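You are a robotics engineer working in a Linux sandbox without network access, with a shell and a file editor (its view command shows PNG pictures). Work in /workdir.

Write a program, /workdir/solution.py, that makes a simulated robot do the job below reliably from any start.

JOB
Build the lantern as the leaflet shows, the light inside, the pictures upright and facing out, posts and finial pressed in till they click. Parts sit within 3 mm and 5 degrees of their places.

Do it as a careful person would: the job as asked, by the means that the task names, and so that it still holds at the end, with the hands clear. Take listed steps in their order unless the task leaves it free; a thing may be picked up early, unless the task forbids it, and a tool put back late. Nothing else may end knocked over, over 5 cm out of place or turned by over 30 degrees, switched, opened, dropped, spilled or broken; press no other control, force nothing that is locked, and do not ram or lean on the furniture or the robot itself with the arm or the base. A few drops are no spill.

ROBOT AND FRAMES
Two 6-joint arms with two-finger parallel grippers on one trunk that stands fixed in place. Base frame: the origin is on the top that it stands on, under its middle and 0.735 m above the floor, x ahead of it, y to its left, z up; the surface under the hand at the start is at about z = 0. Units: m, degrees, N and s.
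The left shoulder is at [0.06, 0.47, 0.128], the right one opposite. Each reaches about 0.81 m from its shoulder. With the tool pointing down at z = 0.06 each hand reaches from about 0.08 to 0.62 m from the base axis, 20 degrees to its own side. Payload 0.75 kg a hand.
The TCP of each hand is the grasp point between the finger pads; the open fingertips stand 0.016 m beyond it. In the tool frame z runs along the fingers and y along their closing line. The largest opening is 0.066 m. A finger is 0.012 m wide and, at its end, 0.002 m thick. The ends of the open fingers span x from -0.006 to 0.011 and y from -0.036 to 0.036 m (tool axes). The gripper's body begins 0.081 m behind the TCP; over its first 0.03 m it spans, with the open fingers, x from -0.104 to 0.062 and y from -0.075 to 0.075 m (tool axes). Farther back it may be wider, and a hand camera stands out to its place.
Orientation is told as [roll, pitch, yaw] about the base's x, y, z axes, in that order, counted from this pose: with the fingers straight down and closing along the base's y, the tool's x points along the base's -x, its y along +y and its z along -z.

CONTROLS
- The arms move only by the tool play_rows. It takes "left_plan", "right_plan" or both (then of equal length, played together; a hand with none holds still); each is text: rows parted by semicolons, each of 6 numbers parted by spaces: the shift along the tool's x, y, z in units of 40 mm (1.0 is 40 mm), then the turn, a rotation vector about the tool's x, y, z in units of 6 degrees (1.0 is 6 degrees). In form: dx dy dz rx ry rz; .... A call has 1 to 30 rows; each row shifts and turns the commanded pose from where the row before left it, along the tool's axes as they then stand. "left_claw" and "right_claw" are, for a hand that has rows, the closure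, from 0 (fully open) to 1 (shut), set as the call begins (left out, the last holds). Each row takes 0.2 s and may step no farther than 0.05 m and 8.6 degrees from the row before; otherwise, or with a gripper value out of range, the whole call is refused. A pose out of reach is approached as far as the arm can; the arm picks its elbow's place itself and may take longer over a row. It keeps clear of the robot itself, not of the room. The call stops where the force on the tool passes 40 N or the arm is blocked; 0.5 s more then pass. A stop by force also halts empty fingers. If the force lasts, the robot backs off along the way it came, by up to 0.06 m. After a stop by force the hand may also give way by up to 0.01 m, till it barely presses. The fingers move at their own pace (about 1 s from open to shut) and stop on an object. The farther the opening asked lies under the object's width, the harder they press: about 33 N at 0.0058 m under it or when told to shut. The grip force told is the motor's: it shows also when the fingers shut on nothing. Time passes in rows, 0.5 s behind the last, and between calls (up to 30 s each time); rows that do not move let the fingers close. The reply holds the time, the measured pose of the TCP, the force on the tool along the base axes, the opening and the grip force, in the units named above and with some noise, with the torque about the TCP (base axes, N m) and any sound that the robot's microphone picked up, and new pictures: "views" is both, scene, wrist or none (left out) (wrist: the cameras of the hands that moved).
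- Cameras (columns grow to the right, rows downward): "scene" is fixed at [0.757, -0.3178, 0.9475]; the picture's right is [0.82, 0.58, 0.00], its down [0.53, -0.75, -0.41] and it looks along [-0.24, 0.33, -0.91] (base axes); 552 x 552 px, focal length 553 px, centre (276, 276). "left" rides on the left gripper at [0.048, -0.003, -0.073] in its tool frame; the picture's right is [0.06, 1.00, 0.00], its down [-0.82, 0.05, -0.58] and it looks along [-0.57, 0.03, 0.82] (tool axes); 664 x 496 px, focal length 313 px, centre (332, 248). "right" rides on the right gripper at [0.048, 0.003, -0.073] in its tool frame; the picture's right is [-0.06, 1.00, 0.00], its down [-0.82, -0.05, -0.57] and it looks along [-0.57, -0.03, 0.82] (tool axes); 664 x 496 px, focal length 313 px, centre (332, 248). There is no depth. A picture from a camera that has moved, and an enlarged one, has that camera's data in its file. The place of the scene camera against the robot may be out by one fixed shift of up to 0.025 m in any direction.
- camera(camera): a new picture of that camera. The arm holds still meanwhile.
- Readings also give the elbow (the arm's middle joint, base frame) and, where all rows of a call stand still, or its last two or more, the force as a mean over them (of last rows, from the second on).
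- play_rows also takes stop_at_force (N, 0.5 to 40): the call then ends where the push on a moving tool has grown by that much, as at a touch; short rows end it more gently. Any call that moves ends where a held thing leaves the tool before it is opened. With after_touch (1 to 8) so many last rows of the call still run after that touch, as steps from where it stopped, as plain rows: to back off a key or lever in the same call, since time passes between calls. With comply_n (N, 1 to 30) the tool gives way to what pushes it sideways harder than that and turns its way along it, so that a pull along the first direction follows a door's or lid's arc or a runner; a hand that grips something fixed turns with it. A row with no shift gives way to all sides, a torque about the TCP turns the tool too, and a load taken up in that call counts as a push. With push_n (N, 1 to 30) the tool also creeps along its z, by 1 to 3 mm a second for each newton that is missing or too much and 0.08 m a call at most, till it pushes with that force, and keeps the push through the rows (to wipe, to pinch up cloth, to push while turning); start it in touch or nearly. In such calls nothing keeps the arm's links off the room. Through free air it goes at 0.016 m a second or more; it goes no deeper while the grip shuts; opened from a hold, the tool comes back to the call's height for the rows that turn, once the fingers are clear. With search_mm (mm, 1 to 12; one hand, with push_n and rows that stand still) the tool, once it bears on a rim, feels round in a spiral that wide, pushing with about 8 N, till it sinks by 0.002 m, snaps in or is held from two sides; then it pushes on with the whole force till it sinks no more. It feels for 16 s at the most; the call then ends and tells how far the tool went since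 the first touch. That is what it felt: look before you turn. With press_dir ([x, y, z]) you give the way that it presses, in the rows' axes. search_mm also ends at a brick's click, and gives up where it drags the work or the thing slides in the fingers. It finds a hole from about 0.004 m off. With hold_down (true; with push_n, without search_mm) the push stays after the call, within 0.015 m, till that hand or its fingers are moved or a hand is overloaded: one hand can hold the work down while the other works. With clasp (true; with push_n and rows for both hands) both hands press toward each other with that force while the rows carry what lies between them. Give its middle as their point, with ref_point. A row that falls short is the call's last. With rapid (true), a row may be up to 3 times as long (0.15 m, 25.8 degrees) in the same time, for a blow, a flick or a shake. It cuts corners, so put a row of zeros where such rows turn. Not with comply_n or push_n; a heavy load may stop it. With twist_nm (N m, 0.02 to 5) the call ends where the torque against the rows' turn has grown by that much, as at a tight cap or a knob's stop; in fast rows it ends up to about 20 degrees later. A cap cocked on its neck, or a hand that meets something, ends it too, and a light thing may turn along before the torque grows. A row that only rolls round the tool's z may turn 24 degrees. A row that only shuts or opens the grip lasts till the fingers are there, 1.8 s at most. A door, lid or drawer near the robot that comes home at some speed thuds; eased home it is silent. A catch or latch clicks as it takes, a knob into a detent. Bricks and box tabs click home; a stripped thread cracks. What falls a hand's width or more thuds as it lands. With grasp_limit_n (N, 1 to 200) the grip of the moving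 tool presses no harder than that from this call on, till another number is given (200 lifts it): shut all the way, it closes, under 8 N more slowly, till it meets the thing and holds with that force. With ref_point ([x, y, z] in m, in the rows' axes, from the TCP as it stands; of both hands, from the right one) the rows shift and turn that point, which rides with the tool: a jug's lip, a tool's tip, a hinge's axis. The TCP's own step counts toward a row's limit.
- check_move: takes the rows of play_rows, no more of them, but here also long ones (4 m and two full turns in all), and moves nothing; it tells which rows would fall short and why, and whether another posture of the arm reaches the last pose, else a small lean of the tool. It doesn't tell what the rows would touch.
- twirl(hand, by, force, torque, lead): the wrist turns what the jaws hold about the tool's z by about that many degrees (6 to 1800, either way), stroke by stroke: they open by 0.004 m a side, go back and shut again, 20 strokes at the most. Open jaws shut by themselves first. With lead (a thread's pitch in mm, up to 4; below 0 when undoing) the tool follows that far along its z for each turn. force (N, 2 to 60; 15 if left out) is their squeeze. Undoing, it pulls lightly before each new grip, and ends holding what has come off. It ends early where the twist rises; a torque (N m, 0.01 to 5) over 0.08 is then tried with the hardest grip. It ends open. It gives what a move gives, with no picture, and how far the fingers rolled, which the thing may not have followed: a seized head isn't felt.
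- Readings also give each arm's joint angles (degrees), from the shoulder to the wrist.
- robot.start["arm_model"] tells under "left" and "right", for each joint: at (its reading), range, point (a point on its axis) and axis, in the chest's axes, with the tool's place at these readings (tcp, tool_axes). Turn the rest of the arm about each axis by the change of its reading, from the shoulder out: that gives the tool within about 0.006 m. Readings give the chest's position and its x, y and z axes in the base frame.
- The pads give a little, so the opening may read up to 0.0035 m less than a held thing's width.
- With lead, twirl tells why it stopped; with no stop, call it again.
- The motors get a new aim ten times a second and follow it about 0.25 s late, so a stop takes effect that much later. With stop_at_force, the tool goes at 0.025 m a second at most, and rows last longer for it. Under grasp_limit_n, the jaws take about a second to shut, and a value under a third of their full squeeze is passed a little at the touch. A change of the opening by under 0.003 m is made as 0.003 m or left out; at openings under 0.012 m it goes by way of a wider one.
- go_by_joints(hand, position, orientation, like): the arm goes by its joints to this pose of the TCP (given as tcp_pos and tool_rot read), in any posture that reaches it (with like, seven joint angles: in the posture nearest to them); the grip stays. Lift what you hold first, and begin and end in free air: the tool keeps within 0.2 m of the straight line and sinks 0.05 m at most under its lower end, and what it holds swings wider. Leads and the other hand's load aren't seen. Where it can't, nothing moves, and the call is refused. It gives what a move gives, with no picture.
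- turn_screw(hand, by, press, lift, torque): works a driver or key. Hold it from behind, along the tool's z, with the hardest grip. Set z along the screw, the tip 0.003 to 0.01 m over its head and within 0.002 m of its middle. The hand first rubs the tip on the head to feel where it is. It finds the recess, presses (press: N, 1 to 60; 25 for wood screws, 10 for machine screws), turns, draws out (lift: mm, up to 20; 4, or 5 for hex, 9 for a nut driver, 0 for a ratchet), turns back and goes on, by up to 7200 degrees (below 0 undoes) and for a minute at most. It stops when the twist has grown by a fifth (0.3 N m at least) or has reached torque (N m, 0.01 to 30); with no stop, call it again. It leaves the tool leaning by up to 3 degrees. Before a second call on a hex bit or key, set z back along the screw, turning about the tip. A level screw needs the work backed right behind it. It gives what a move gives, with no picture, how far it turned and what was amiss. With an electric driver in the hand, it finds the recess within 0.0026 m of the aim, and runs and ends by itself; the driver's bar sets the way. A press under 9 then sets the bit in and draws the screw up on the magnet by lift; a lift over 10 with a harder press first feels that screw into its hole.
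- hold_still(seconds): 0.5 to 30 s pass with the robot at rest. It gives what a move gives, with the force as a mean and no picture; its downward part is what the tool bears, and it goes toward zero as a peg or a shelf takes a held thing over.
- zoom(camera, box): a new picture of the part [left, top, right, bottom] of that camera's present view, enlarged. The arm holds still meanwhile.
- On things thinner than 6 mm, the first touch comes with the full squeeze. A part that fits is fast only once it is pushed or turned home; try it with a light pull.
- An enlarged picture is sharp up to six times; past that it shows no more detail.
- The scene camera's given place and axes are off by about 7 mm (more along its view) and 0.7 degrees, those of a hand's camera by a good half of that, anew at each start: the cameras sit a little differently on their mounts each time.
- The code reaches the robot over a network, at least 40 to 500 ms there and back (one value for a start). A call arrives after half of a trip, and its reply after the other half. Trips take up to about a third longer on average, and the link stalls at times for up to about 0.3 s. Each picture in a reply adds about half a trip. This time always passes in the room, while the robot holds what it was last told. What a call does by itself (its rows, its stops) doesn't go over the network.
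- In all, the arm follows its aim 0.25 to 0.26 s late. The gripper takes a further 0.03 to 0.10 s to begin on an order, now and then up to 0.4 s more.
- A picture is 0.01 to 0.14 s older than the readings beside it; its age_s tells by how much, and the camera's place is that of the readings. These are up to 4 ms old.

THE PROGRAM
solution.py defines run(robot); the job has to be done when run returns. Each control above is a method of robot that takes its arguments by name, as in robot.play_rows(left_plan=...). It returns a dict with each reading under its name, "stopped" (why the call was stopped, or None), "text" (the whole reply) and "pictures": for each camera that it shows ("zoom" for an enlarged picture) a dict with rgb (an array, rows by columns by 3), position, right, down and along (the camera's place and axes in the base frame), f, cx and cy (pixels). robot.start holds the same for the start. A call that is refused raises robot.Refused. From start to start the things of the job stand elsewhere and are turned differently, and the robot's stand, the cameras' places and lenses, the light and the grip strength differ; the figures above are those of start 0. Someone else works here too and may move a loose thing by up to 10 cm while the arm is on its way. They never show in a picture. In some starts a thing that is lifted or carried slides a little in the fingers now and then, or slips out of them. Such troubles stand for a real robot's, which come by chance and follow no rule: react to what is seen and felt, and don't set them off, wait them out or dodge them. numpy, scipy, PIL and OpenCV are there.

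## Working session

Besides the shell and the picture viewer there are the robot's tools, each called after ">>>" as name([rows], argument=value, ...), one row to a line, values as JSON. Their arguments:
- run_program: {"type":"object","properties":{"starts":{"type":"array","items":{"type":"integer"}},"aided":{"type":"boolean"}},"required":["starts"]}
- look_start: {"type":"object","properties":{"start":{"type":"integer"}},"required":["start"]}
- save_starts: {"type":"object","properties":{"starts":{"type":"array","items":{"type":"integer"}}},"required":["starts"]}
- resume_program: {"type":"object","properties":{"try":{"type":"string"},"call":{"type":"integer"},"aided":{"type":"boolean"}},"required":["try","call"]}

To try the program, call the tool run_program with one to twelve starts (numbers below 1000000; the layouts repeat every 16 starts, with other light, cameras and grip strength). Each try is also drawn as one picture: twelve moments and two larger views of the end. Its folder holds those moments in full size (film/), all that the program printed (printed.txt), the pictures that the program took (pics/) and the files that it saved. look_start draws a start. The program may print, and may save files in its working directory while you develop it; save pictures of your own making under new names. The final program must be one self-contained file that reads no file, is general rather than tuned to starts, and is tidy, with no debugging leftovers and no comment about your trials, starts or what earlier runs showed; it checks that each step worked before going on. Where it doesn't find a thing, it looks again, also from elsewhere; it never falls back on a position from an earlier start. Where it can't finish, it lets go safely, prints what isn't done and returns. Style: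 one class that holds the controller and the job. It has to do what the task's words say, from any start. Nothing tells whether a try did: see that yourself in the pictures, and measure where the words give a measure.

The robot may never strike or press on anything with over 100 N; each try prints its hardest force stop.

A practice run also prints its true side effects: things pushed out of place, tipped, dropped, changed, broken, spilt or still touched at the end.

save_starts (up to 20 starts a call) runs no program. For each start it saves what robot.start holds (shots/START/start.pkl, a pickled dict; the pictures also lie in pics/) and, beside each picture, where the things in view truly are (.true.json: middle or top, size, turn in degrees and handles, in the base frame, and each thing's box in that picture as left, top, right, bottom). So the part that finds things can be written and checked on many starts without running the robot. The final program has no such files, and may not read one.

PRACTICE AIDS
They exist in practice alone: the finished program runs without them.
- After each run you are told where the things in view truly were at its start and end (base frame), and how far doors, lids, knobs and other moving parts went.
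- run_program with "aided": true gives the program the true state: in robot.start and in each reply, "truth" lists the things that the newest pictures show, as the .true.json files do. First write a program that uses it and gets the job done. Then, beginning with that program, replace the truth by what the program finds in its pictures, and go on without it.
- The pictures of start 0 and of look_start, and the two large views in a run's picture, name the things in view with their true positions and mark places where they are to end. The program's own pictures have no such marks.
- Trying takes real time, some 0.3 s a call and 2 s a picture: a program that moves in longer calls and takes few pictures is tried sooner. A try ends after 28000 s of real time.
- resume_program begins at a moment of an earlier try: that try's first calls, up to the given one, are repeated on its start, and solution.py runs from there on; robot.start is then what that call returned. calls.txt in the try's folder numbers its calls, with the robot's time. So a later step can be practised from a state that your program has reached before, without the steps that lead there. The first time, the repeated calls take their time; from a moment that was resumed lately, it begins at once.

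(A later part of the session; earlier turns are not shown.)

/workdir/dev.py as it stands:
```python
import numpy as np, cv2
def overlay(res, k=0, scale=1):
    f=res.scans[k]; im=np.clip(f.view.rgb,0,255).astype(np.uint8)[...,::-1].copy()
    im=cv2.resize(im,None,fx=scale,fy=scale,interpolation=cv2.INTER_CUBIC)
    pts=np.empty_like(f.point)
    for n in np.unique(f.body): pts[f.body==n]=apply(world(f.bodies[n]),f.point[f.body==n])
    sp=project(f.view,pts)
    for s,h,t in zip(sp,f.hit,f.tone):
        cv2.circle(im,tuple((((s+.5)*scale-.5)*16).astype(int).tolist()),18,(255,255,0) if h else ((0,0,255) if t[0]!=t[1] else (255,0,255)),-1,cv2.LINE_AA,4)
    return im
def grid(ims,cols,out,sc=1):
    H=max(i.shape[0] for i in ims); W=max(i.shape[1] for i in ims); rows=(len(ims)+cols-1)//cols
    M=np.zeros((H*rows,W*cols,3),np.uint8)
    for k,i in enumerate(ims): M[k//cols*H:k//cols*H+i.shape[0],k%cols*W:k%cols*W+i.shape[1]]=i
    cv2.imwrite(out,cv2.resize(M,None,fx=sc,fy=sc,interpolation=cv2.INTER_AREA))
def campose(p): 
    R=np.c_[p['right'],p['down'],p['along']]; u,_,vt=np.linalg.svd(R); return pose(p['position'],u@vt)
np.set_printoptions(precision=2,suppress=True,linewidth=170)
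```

```bash
cd /workdir && wc -l src/*.py zdev.py zexp.py && cat build.sh && cat zdev.py && cat zexp.py
```

```text
   95 src/a_head.py
   78 src/b_mesh.py
  207 src/c_parts.py
  307 src/d_vision.py
  159 src/e_arm.py
  279 src/f_robot.py
  199 src/g_sight.py
  319 src/h_hand.py
   63 src/j_job.py
   72 zdev.py
   20 zexp.py
 1798 total
#!/bin/bash
cd /workdir; cat src/*.py > solution.py
if [ "$1" = dev ]; then python3 - <<'P'
s=open('zdev.py').read().replace("exec(open('/workdir/zexp.py').read())",open('zexp.py').read()).replace("exec(open('/workdir/dev.py').read())",open('dev.py').read())
open('solution.py','a').write(s)
P
fi
python3 -m py_compile solution.py && wc -l solution.py


# ================= development hooks (not part of the final program) =================
import os, pickle, time, builtins, traceback
exec(open('/workdir/dev.py').read())
_LOG = open('log.txt', 'w'); _N = [0]; _T0 = time.time(); _SELF = [None]; _CALLS = [0]
def log(*a):
    _LOG.write('[%d t%.0f] ' % (_CALLS[0], _SELF[0].state.get('time_s', 0) if _SELF[0] else 0) + ' '.join(str(x) for x in a) + '\n'); _LOG.flush()
def print(*a):
    log('PRINT', *a); builtins.print(*a)
def p6(d): return '(%.1f %.1f %.1f | %.1f %.1f %.1f)' % (*(d[:3] / MM), *(d[3:] / DEG))
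def ppose(T): return '[%.1f %.1f %.1f | z %.2f %.2f %.2f y %.2f %.2f %.2f]' % (*(T[:3, 3] / MM), *T[:3, 2], *T[:3, 1])
def short(x):
    if isinstance(x, SimpleNamespace): return getattr(x, 'name', 'ns')
    if isinstance(x, np.ndarray) and x.shape == (4, 4): return ppose(x)
    if isinstance(x, (list, tuple)): return '[' + ','.join(short(v) for v in x[:4]) + ']'
    if isinstance(x, float): return '%.4g' % x
    if isinstance(x, np.ndarray): return str((x * 1000).round(1)) if x.size < 7 else 'arr'
    return str(x)
B = LanternBuilder
def wrap(name, after=None):
    f = getattr(B, name, None)
    if f is None: return
    def g(self, *a, **k):
        _SELF[0] = self
        if after is None: log('>', name, *[short(x) for x in a], *['%s=%s' % (n, short(v)) for n, v in k.items()])
        pre = {id(x): x.at.copy() for x in [m.tool for m in self.arms] + [self.scene] + self.things}
        r = f(self, *a, **k)
        if after: after(self, r, pre, *a, **k)
        elif r is not None: log('<', name, short(r))
        return r
    setattr(B, name, g)
def save_ov(r, tag):
    os.makedirs('ov', exist_ok=True); _N[0] += 1
    for k in range(len(r.scans)):
        cv2.imwrite('ov/%03d_%d_%s_%s.jpg' % (_N[0], k, r.scans[k].view.camera.name, tag), overlay(r, k), [cv2.IMWRITE_JPEG_QUALITY, 85])
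    return _N[0]
def a_measure(self, r, pre, views, parts=(), **k):
    n = save_ov(r, 'm')
    log('measure #%d' % n, ' '.join('%s:%.2f/%d' % (v.camera.name, *support(r, self.things, v)) for v in views))
    for f in r.free:
        d = step_between(pre.get(id(f), f.at), f.at)
        if np.abs(d).max() > 1e-5 and (f is not self.scene or np.abs(d).max() > 1e-3):
            log('    ', f.name, 'moved', p6(d), 'sd', p6(np.sqrt(np.diag(f.cov))), *(['sup %.2f/%d' % support(r, [f]), ppose(world(f))] if f.mesh else []))
def a_call(self, r, pre, control, **k):
    _CALLS[0] += 1
    extra = {n: v for n, v in r.items() if n not in self.robot.start and n not in ('pictures', 'taken') and 'mean force' not in n and 'joints allow' not in n and 'of its own' not in n}
    if r.get('stopped') or extra or 'reach' in r['text']: log('CALL', control, r.get('stopped'), extra, [l for l in r['text'].split('\n') if 'reach' in l])
def a_drive(self, r, pre, arm, path, **k):
    log('  drive', arm.name, len(path), 'rows; miss deg', ((arm.q - path[-1]) / DEG).round(2), 'mm', ((chain(arm.shoulder, arm.q)[0] - chain(arm.shoulder, path[-1])[0])[:3, 3] / MM).round(1), 'q', (arm.q / DEG).round(0), 'F', arm.force)
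def a_settle(self, r, pre, arm, tool, point=PINCH, *a, **k):
    log('  settled', arm.name, p6(step_between(tool @ pose(point), arm.tool.at @ pose(point))))
def a_recognise(self, r, pre, part, place, views):
    q = fit(views, self.bodies() + [part], [(part, part.at, spread(.01, .01))], (6,))
    log('recognise #%d' % save_ov(q, part.name), part.name, place.round(3), '%.2f' % r, ppose(part.at))
def a_claw(self, r, pre, arm, gap, **k): log('  claw', arm.name, '%.1f -> %.1f' % (gap / MM, arm.gap / MM), self.state[arm.name + '_finger_force'])
for _n, _a in dict(measure=a_measure, call=a_call, drive=a_drive, recognise=a_recognise, claw=a_claw).items(): wrap(_n, _a)
exec(open('/workdir/zexp.py').read())
def checkpoint(self, tag):
    os.makedirs('ck', exist_ok=True)
    pickle.dump(({**{k: v for k, v in vars(self).items() if k != 'robot'}, 'state': {k: v for k, v in self.state.items() if k != 'pictures'}}, _N[0]), open('ck/%d.pkl' % _CALLS[0], 'wb')); log('CHECKPOINT', tag, _CALLS[0])
def run(robot):
    self = B.__new__(B) if RESUME else B(robot); _SELF[0] = self
    try:
        if RESUME:
            self.robot = robot; self.state = dict(robot.start); log('resumed', list(robot.start))
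            state, _N[0] = pickle.load(open('/workdir/runs/%s/ck/%d.pkl' % RESUME, 'rb')); vars(self).update(state); self.state.update(robot.start); _CALLS[0] = RESUME[1]; self.sense()
        main(self)
    except Exception:
        print(traceback.format_exc()[-1500:])
    pickle.dump([(a.shoulder, a.sights, a.rests) for a in self.arms], open('arms.pkl', 'wb'))
    print('real %.0f s, cpu %.0f s' % (time.time() - _T0, time.process_time()))
RESUME=None
def main(self):
    arm=self.arms[1]
    self.jump(arm, joints_for(arm.shoulder, shifted(arm.read, Z * 0.015)))
    T=pose((.51,-.06,.2),about_z(90*DEG)@about_y(-40*DEG)@DOWN)
    q0=joints_for(arm.shoulder,T); print(q0/DEG)
    self.play(arm,arm.q+np.outer(eased(15),q0-arm.q))
    for h in (.005,.015):
      q1=joints_for(arm.shoulder,shifted(T,Z*h)); s=np.sign(q0-q1)*(np.abs(q0-q1)>.01*DEG); print((q0-q1)/DEG)
      lo=q0+leads(arm.shoulder,[],[q0],[s])[0]; hi=q1+leads(arm.shoulder,[],[q1],[-s])[0]
      for mode in ('row','row2','eased','jump'):
        P=[]
        for k in range(9):
            self.play(arm,[hi,hi])
            if mode=='row': self.play(arm,[lo])
            if mode=='row2': self.play(arm,[(lo+hi)/2,lo])
            if mode=='eased': self.play(arm,hi+np.outer(eased(4),lo-hi))
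            if mode=='jump': self.jump(arm,lo)
            P.append(step_between(T,arm.read))
        P=np.array(P[1:]); print(h,mode,p6(P.mean(0)),p6(P.std(0)))
```

```bash
cd /workdir && cat src/a_head.py src/b_mesh.py src/c_parts.py
```

```text
"""Builds the lantern kit with two soft arms.

Every part has a small solid model. Fitting the edges of these models to the pictures tells
where the parts and the hands truly are; the arms are then steered by what is left to go.
"""
import itertools
from types import SimpleNamespace

import cv2
import numpy as np
from scipy import ndimage
from scipy.linalg import block_diag
from scipy.sparse.csgraph import dijkstra
from scipy.spatial.distance import cdist
from scipy.spatial.transform import Rotation

MM = 0.001
DEG = np.pi / 180
HANDS = ("left", "right")
X, Y, Z = np.eye(3)
DOWN = np.diag([-1.0, 1.0, -1.0])


# ---------------------------------------------------------------- poses

def unit(v):
    return np.asarray(v, float) / max(np.linalg.norm(v), 1e-12)


def turn(vector):
    """Rotation matrix of a rotation vector."""
    return cv2.Rodrigues(np.asarray(vector, float))[0]


def turn_vector(rot):
    return Rotation.from_matrix(rot).as_rotvec()


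def about_z(a):
    c, s = np.cos(a), np.sin(a)
    return np.array([[c, -s, 0], [s, c, 0], [0, 0, 1]])


def about_y(a):
    c, s = np.cos(a), np.sin(a)
    return np.array([[c, 0, s], [0, 1, 0], [-s, 0, c]])


def pose(place=(0, 0, 0), rot=None):
    out = np.eye(4)
    out[:3, 3] = place
    if rot is not None:
        out[:3, :3] = rot
    return out


def inverse(a):
    return pose(-a[:3, :3].T @ a[:3, 3], a[:3, :3].T)


def apply(a, points):
    return np.asarray(points, float) @ a[:3, :3].T + a[:3, 3]


def shifted(a, shift):
    return pose(a[:3, 3] + shift, a[:3, :3])


def nudged(a, step):
    """The pose shifted by step[:3] and turned about its own origin by step[3:]."""
    return pose(a[:3, 3] + step[:3], turn(step[3:]) @ a[:3, :3])


def step_between(a, b):
    return np.r_[b[:3, 3] - a[:3, 3], turn_vector(b[:3, :3] @ a[:3, :3].T)]


def spread(mm, deg):
    """Covariance of a pose from its uncertainties in mm and degrees."""
    return np.diag(np.r_[np.broadcast_to(mm, 3) * MM, np.broadcast_to(deg, 3) * DEG] ** 2)


def node(name, at, mesh=None, parent=None, **more):
    """A frame in the world, with the solid that it carries; `at` is its pose in the parent."""
    return SimpleNamespace(name=name, at=at, mesh=mesh, parent=parent, **more)


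def world(item):
    return item.at if item.parent is None else world(item.parent) @ item.at


def rides_on(item, other):
    return item is not None and (item is other or rides_on(item.parent, other))


# ---------------------------------------------------------------- solid models (mm)

GREEN, HOLE, WHITE, GREY, BLACK, BOARD, WOOD, GOLD, OTHER = range(9)


def ring(points, z, at=(0, 0)):
    points = np.asarray(points, float)
    return np.c_[points + at, np.full(len(points), float(z))]


def circle(radius, sides=24):
    angle = np.arange(sides) * 2 * np.pi / sides
    return radius * np.c_[np.cos(angle), np.sin(angle)]


def oblong(half_x, half_y=None, corner=0.0):
    half = np.array([half_x, half_x if half_y is None else half_y])
    signs = np.array([(1, 1), (-1, 1), (-1, -1), (1, -1)])
    if not corner:
        return signs * half
    arc = circle(corner, 16)
    return np.array([signs[k] * (half - corner) + arc[(4 * k + i) % 16]
                     for k in range(4) for i in range(5)])


def walls(rings, tone):
    """Faces between rings; rising rings face outward, sinking ones line a pit."""
    return [(tone, [np.array([a[i - 1], a[i], b[i], b[i - 1]])])
            for a, b in zip(rings, rings[1:]) for i in range(len(a))]


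def solid(rings, tone, pits=()):
    top = [rings[-1]] + [pit[0] for pit in pits]
    return walls(rings, tone) + [(tone, top), (tone, [rings[0][::-1]])]


def pit(rings, tone):
    """A chamfered mouth in green, then a shaft with a floor."""
    return walls(rings[:2], GREEN) + walls(rings[1:], tone) + [(tone, [rings[-1]])]


def lathe(profile, tone, sides=24, pits=()):
    return solid([ring(circle(r, sides), z) for r, z in profile], tone, pits)


def block(low, high, tone):
    low, high = np.array(low, float), np.array(high, float)
    outline = oblong(*(high - low)[:2] / 2)
    return solid([ring(outline, z, (low + high)[:2] / 2) for z in (low[2], high[2])], tone)


def mesh_of(faces):
    """Indexes the faces' corners and finds each edge with the faces on its two sides."""
    index, corners, loops, normals, sides = {}, [], [], [], {}
    for number, (_, face) in enumerate(faces):
        loops.append([])
        for loop in face:
            ids = []
            for point in loop:
                key = tuple(np.round(point, 4))
                if key not in index:
                    index[key] = len(corners)
                    corners.append(point)
                ids.append(index[key])
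            loops[-1].append(np.array(ids))
            for a, b in zip(ids, ids[1:] + ids[:1]):
                if a != b:
                    sides.setdefault((min(a, b), max(a, b)), []).append(number)
        normals.append(unit(np.cross(face[0], np.roll(face[0], -1, axis=0)).sum(axis=0)))
    corners, normals = np.array(corners) * MM, np.array(normals)
    pairs = np.array([(f[0], f[-1]) for f in sides.values()])
    bend = (normals[pairs[:, 0]] * normals[pairs[:, 1]]).sum(axis=1)
    return SimpleNamespace(
        corners=corners, loops=loops, normals=normals, tones=np.array([f[0] for f in faces]),
        anchors=corners[[loop[0][0] for loop in loops]], edges=np.array(list(sides)), pairs=pairs,
        sharp=(bend < np.cos(33 * DEG)) | (pairs[:, 0] == pairs[:, 1]))




# ---------------------------------------------------------------- the kit (mm)

PITCH, POST_BODY, PANEL_SIZE, ROOF_TOP = 38.0, 80.0, (3.1, 67.2, 79.0), 37.3
CORNERS = oblong(PITCH)


def kind(faces, boxes, **more):
    """A solid to look for, with boxes (low, high, corner radius) to keep clear of."""
    boxes = np.array([np.r_[np.add(low, high) / 2, np.subtract(high, low) / 2, corner] for low, high, corner in boxes])
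    return dict(mesh=mesh_of(faces), boxes=boxes.reshape(-1, 7) * MM, **more)


def column(half, low, high, corner=0.0):
    return (-half, -half, low), (half, half, high), corner


def board_kind():
    wood = solid([ring(oblong(149.8, 299.5), z) for z in (-11, -3.5)], WOOD)
    return kind(wood + [(BOARD, [ring(oblong(146.5, 297), 0)])], [((-150, -300, -11), (150, 300, 0), 0)])


def base_kind():
    sockets = [[ring(oblong(h), z, at) for h, z in ((5.38, 0), (4.17, -1.6), (4.17, -11))] for at in CORNERS]
    recess = [ring(circle(r, 32), z) for r, z in ((24, 0), (22.5, -1.3), (22.5, -10))]
    body = [ring(oblong(h, corner=c), z) for h, c, z in ((52, 6, -18), (52, 6, -10.01), (50, 4, -10), (50, 4, 0))]
    faces = solid(body, GREEN, sockets + [recess]) + pit(recess, GREEN)
    return kind(faces + [face for socket in sockets for face in pit(socket, HOLE)], [column(52, -18, 0, 6)])


def post_kind():
    def section(half):
        side = np.array([(8, -half), (4, -half), (4, half), (8, half), (8, 8)])
        return np.vstack([side @ turn(Z * k * np.pi / 2)[:2, :2].T for k in range(4)])

    body = solid([ring(section(h), z) for h, z in ((1.85, 0), (1.85, POST_BODY - 3.1), (3.35, POST_BODY))], GREEN)
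    pin = lathe([(3.1, POST_BODY), (3.1, POST_BODY + 5), (1.5, POST_BODY + 7)], GREEN, 16)
    tenon = solid([ring(oblong(h), z) for h, z in ((2.8, -9), (4, -7.5), (4, 0))], GREEN)
    return kind(body + pin + tenon, [column(8, 0, POST_BODY), column(3.5, -9, POST_BODY + 7)],
                entry=0.009, width=0.016, turns=4, rests=[(90, 8, range(0, 360, 30))], radius=0.03, middle=Z * 40 * MM)


def roof_kind():
    holes = [[ring(circle(3.6, 12), z, at) for z in (5, 0)] for at in CORNERS]
    plate = solid([ring(oblong(52, corner=6), z) for z in (0, 5)], GREEN, holes)
    cap = solid([ring(oblong(31), 5), ring(oblong(14), 22)], GREEN)
    bore = [ring(circle(r, 16), ROOF_TOP - depth) for r, depth in ((5, 0), (4.1, 1.3), (4.1, 11))]
    neck = lathe([(12, 22), (12, ROOF_TOP)], GREEN, pits=[bore])
    faces = plate + cap + neck + pit(bore, HOLE) + [face for hole in holes for face in walls(hole, HOLE)]
    return kind(faces, [column(52, 0, 5, 6), column(27, 5, 12), column(21, 12, 17), column(15, 17, 22),
                        column(12, 22, ROOF_TOP, 12)],
                entry=0.007, width=0.024, turns=4, tone=GREEN, patch=(0.022, 0.011), radius=0.075, middle=Z * 10 * MM, rests=[(0, 10, (0, 30, 60))])


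def puck_kind():
    faces = lathe([(22, 0), (22, 22.4)], WHITE, 32) + lathe([(9.1, 22.4), (7.8, 28), (4.6, 32)], GOLD, 16)
    return kind(faces, [column(22, 0, 22.4, 22), column(9, 22.4, 34, 9)],
                entry=0.01, width=0.044, turns=48, tone=GOLD, patch=(0.036, 2.5e-4), radius=0.03, middle=Z * 28 * MM, rests=[(0, 28, (0,)), (22, 31, range(0, 360, 90))])


def finial_kind():
    profile = [(2.6, -9), (3.9, -7.5), (3.9, 0), (9, 0), (9, 10), (7, 13), (4, 13.2), (6.7, 15.6),
               (7.8, 19.6), (6, 24.6), (1, 27)]
    return kind(lathe(profile, GOLD, 16), [column(4, -9, 0, 4), column(9, 0, 13, 9), column(7.5, 13, 26, 7.5)],
                entry=0.009, width=0.018, turns=48, tone=GOLD, patch=(0.016, 4e-4), radius=0.02, middle=Z * 10 * MM, rests=[(92, 9, range(0, 360, 30))])


def block_kind(size, tone, corner=0.0, **more):
    x, y, z = size
    return kind(solid([ring(oblong(x / 2, y / 2, corner), level) for level in (0, z)], tone),
                [((-x / 2, -y / 2, 0), (x / 2, y / 2, z), corner)], **more)


KINDS = dict(board=board_kind(), base=base_kind(), post=post_kind(), roof=roof_kind(), puck=puck_kind(),
             finial=finial_kind(), panel=block_kind(PANEL_SIZE, WHITE, entry=0.08, width=0.003, turns=1, radius=0.05, middle=Z * 40 * MM),
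             holder=block_kind((24, 24, 11), GREY, 2),
             rack=block_kind((10.2, 75, 14), BLACK), 
             leaflet=kind(block((-4, -205, 0), (0, 205, 310), WHITE), [((-50, -212, 0), (4, 212, 315), 0)]))

# Places on the board, from the middle of its top.
POST_HOLDERS = [(x, y) for y in (-125, -195) for x in (7, 85)]
PANEL_RACKS = [(x, y) for y in (128.1, 230.3) for x in (0, 85)]
FINIAL_HOLDER = (-95, 130)
BOARD_TOP = 11 * MM


def thing(name, at, parent=None, tracked=True):
    return node(name, at, parent=parent, tracked=tracked, masks=True, cov=spread(0.3, 0.3), lost=False, seated=False, **KINDS[name])


def doubt(part, mm, deg):
    """Covariance of a part's pose, in its parent's axes. A round part is never turned about its own axis."""
    cov, axis = spread(mm, deg), np.r_[0, 0, 0, part.at[:3, 2]]
    keep = np.eye(6) - 0.99 * np.outer(axis, axis) * (part.name in ("puck", "finial"))
    return keep @ cov @ keep


# ---------------------------------------------------------------- the gripper (mm, tool frame)

PINCH = np.array([3.5, 0, 12]) * MM
WIDEST, OPENING, RELEASE = 0.066, 0.024, 0.012
BACK, LIFT, HOVER, SLIDE = 0.04, 0.035, 0.024, 0.03
PLAIN, DETOUR = 7, 2.5
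CLICKING = ("post", "finial")
# Depth of a panel's leading corner in its groove (mm), its shift toward the other post (mm), and its slant (degrees).
PANEL_ENTRY = [(-4, 1.2, 5), (-2, 1.2, 5), (0, 1.2, 5), (1.5, 1, 5), (3, 0, 5), (4, -1, 5), (5.5, -1.8, 5),
               (7, -2.2, 5), (9, -2.2, 4), (11, -1.8, 3), (13, -1, 2)]


def pinch(point, bearing, tilt, roll=0):
    """The tool's pose on a part when it pinches a point; a positive tilt has the camera on top."""
    rot = about_z(bearing * DEG) @ turn(X * roll * DEG) @ about_y(tilt * DEG) @ DOWN
    return pose(np.multiply(point, MM) - rot @ PINCH, rot)


def leaning(tilt):
    return (tilt / 50) ** 2 + np.clip(-tilt / 30, 0, 1)


# (dislike, tool pose on the part)
GRIPS = dict(
    puck=[(leaning(tilt) + abs(roll) / 4, pinch((0, 0, 19), 0, tilt, roll))
          for tilt in range(-65, 66, 5) for roll in (0, -12, 12)],
    post=[(leaning(tilt), pinch((0, 0, 66), 0, tilt)) for tilt in range(-120, 121, 10)],
    roof=[(leaning(tilt), pinch((0, 0, 31), bearing, tilt)) for tilt in range(-50, 51, 10) for bearing in range(0, 90, 15)],
    finial=[(leaning(tilt) / 2, pinch((0, 0, 6), 0, tilt)) for tilt in range(-140, 141, 10)],
    panel=[((slant / 70) ** 2 + abs(y) / 60 + 0.3 * (side * (square + slant) < 0), pinch((0, y, z), 90 * side, side * (square + slant)))
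           for y, z, square in ((0, 69, 0), (20, 69, 15), (-20, 69, -15), (24, 42, 90), (-24, 42, -90), (0, 10, 180))
           for slant in range(-75, 76, 15) for side in (1, -1)])


def finger_section(back):
    """Low x, high x, inner y and outer y of a finger that far back from its tip."""
    x0, x1 = -1.35 - 0.372 * min(back, 68), 8.65 + 0.198 * min(back, 68) + np.interp(back, (28, 42, 70), (0, 8, 3))
    return x0, x1, min(0.104 * back, 7), min(1.1 + 0.446 * back, 26)


def finger_mesh(side, backs):
    rings = []
    for back in backs:
        x0, x1, y0, y1 = finger_section(back)
        rings.append(ring([(x1, y1 * side), (x0, y1 * side), (x0, y0 * side), (x1, y0 * side)][::side], 16 - back))
    return mesh_of(solid(rings, BLACK))


def finger_balls():
    balls = []
    for back in (1, 4, 8, 13, 19, 26, 34, 43, 53, 64, 77, 90):
        x0, x1, y0, y1 = finger_section(back)
        radius = (y1 - y0) / 2 + 0.3
        balls += [(x, (y0 + y1) / 2, 16 - back, radius) for x in np.linspace(x0 + radius, x1 - radius, 3)]
    return np.array(balls) * MM


FINGER_BALLS = finger_balls()
PALM_BALLS = MM * np.array(
    [(x, y, -92, 13) for x in (-10, 10) for y in np.linspace(-54, 54, 7)]
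    + [(x, y, z, 7) for x in (-16, 0, 16) for y in (-69, 69) for z in (-87, -98)]
    + [(x, y, z, 16) for x, z in ((-96, -111), (-78, -119)) for y in (-9, 9)]
    + [(51, 0, -79, 13), (34, 0, -88, 10), (-55, 0, -122, 16), (-32, 0, -122, 20),
       (0, 0, -125, 30), (0, 0, -160, 31), (0, 0, -200, 38)])
PALM = mesh_of(block((-23, -75, -104), (23, 75, -81), BLACK) + block((-110, -22, -134), (-45, 22, -96), BLACK)
               + block((-45, -25, -225), (28, 25, -104), BLACK))
LENS = mesh_of(block((30, -9, -90), (62, 9, -69), BLACK))
FOREARM = mesh_of(block((-30, -30, -20), (30, 30, 300), BLACK))


def hand_balls(gap):
    """Balls (x, y, z, radius) that fill the gripper."""
    finger = FINGER_BALLS + (0, gap / 2, 0, 0)
    return np.vstack([finger, finger * (1, -1, 1, 1), PALM_BALLS])


def part_balls(part):
    """Points on the edges of a part's boxes, as balls without a radius."""
    points = []
    for box in part.boxes:
        half = box[3:6] - 0.3 * box[6] * (X + Y)
        steps = [np.linspace(-h, h, 2 + int(h / 0.012)) for h in half]
        points += [(*(box[:3] + p), 0) for p in itertools.product(*steps) if np.isclose(np.abs(p), half).sum() > 1]
    return np.array(points)


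def placed(at, balls):
    return np.c_[apply(at, balls[:, :3]), balls[:, 3]]


def boxes_of(things):
    """The things' boxes in the world: axes, middles, half sizes and corner radii."""
    rows = [(world(t)[:3, :3], apply(world(t), box[:3]), box[3:6], box[6]) for t in things for box in t.boxes]
    return [np.array(v) for v in zip(*rows)]


def gaps(balls, boxes, table=True):
    """How far each ball is from the nearest box or the table."""
    axes, middles, halves, corners = boxes
    local = balls[:, :3] @ np.hstack(axes) - np.einsum("bi,bij->bj", middles, axes).ravel()
    beyond = np.abs(local.reshape(len(balls), -1, 3)) - halves
    x, y, z = beyond[..., 0] + corners, beyond[..., 1] + corners, beyond[..., 2]
    flat = np.hypot(np.maximum(x, 0), np.maximum(y, 0)) + np.minimum(np.maximum(x, y), 0) - corners
    apart = np.hypot(np.maximum(flat, 0), np.maximum(z, 0)) + np.minimum(np.maximum(flat, z), 0)
    return np.minimum(apart.min(axis=1), balls[:, 2] if table else np.inf) - balls[:, 3]


def gap_between(a, b):
    return (cdist(a[:, :3], b[:, :3]) - a[:, 3:] - b[:, 3]).min()
```

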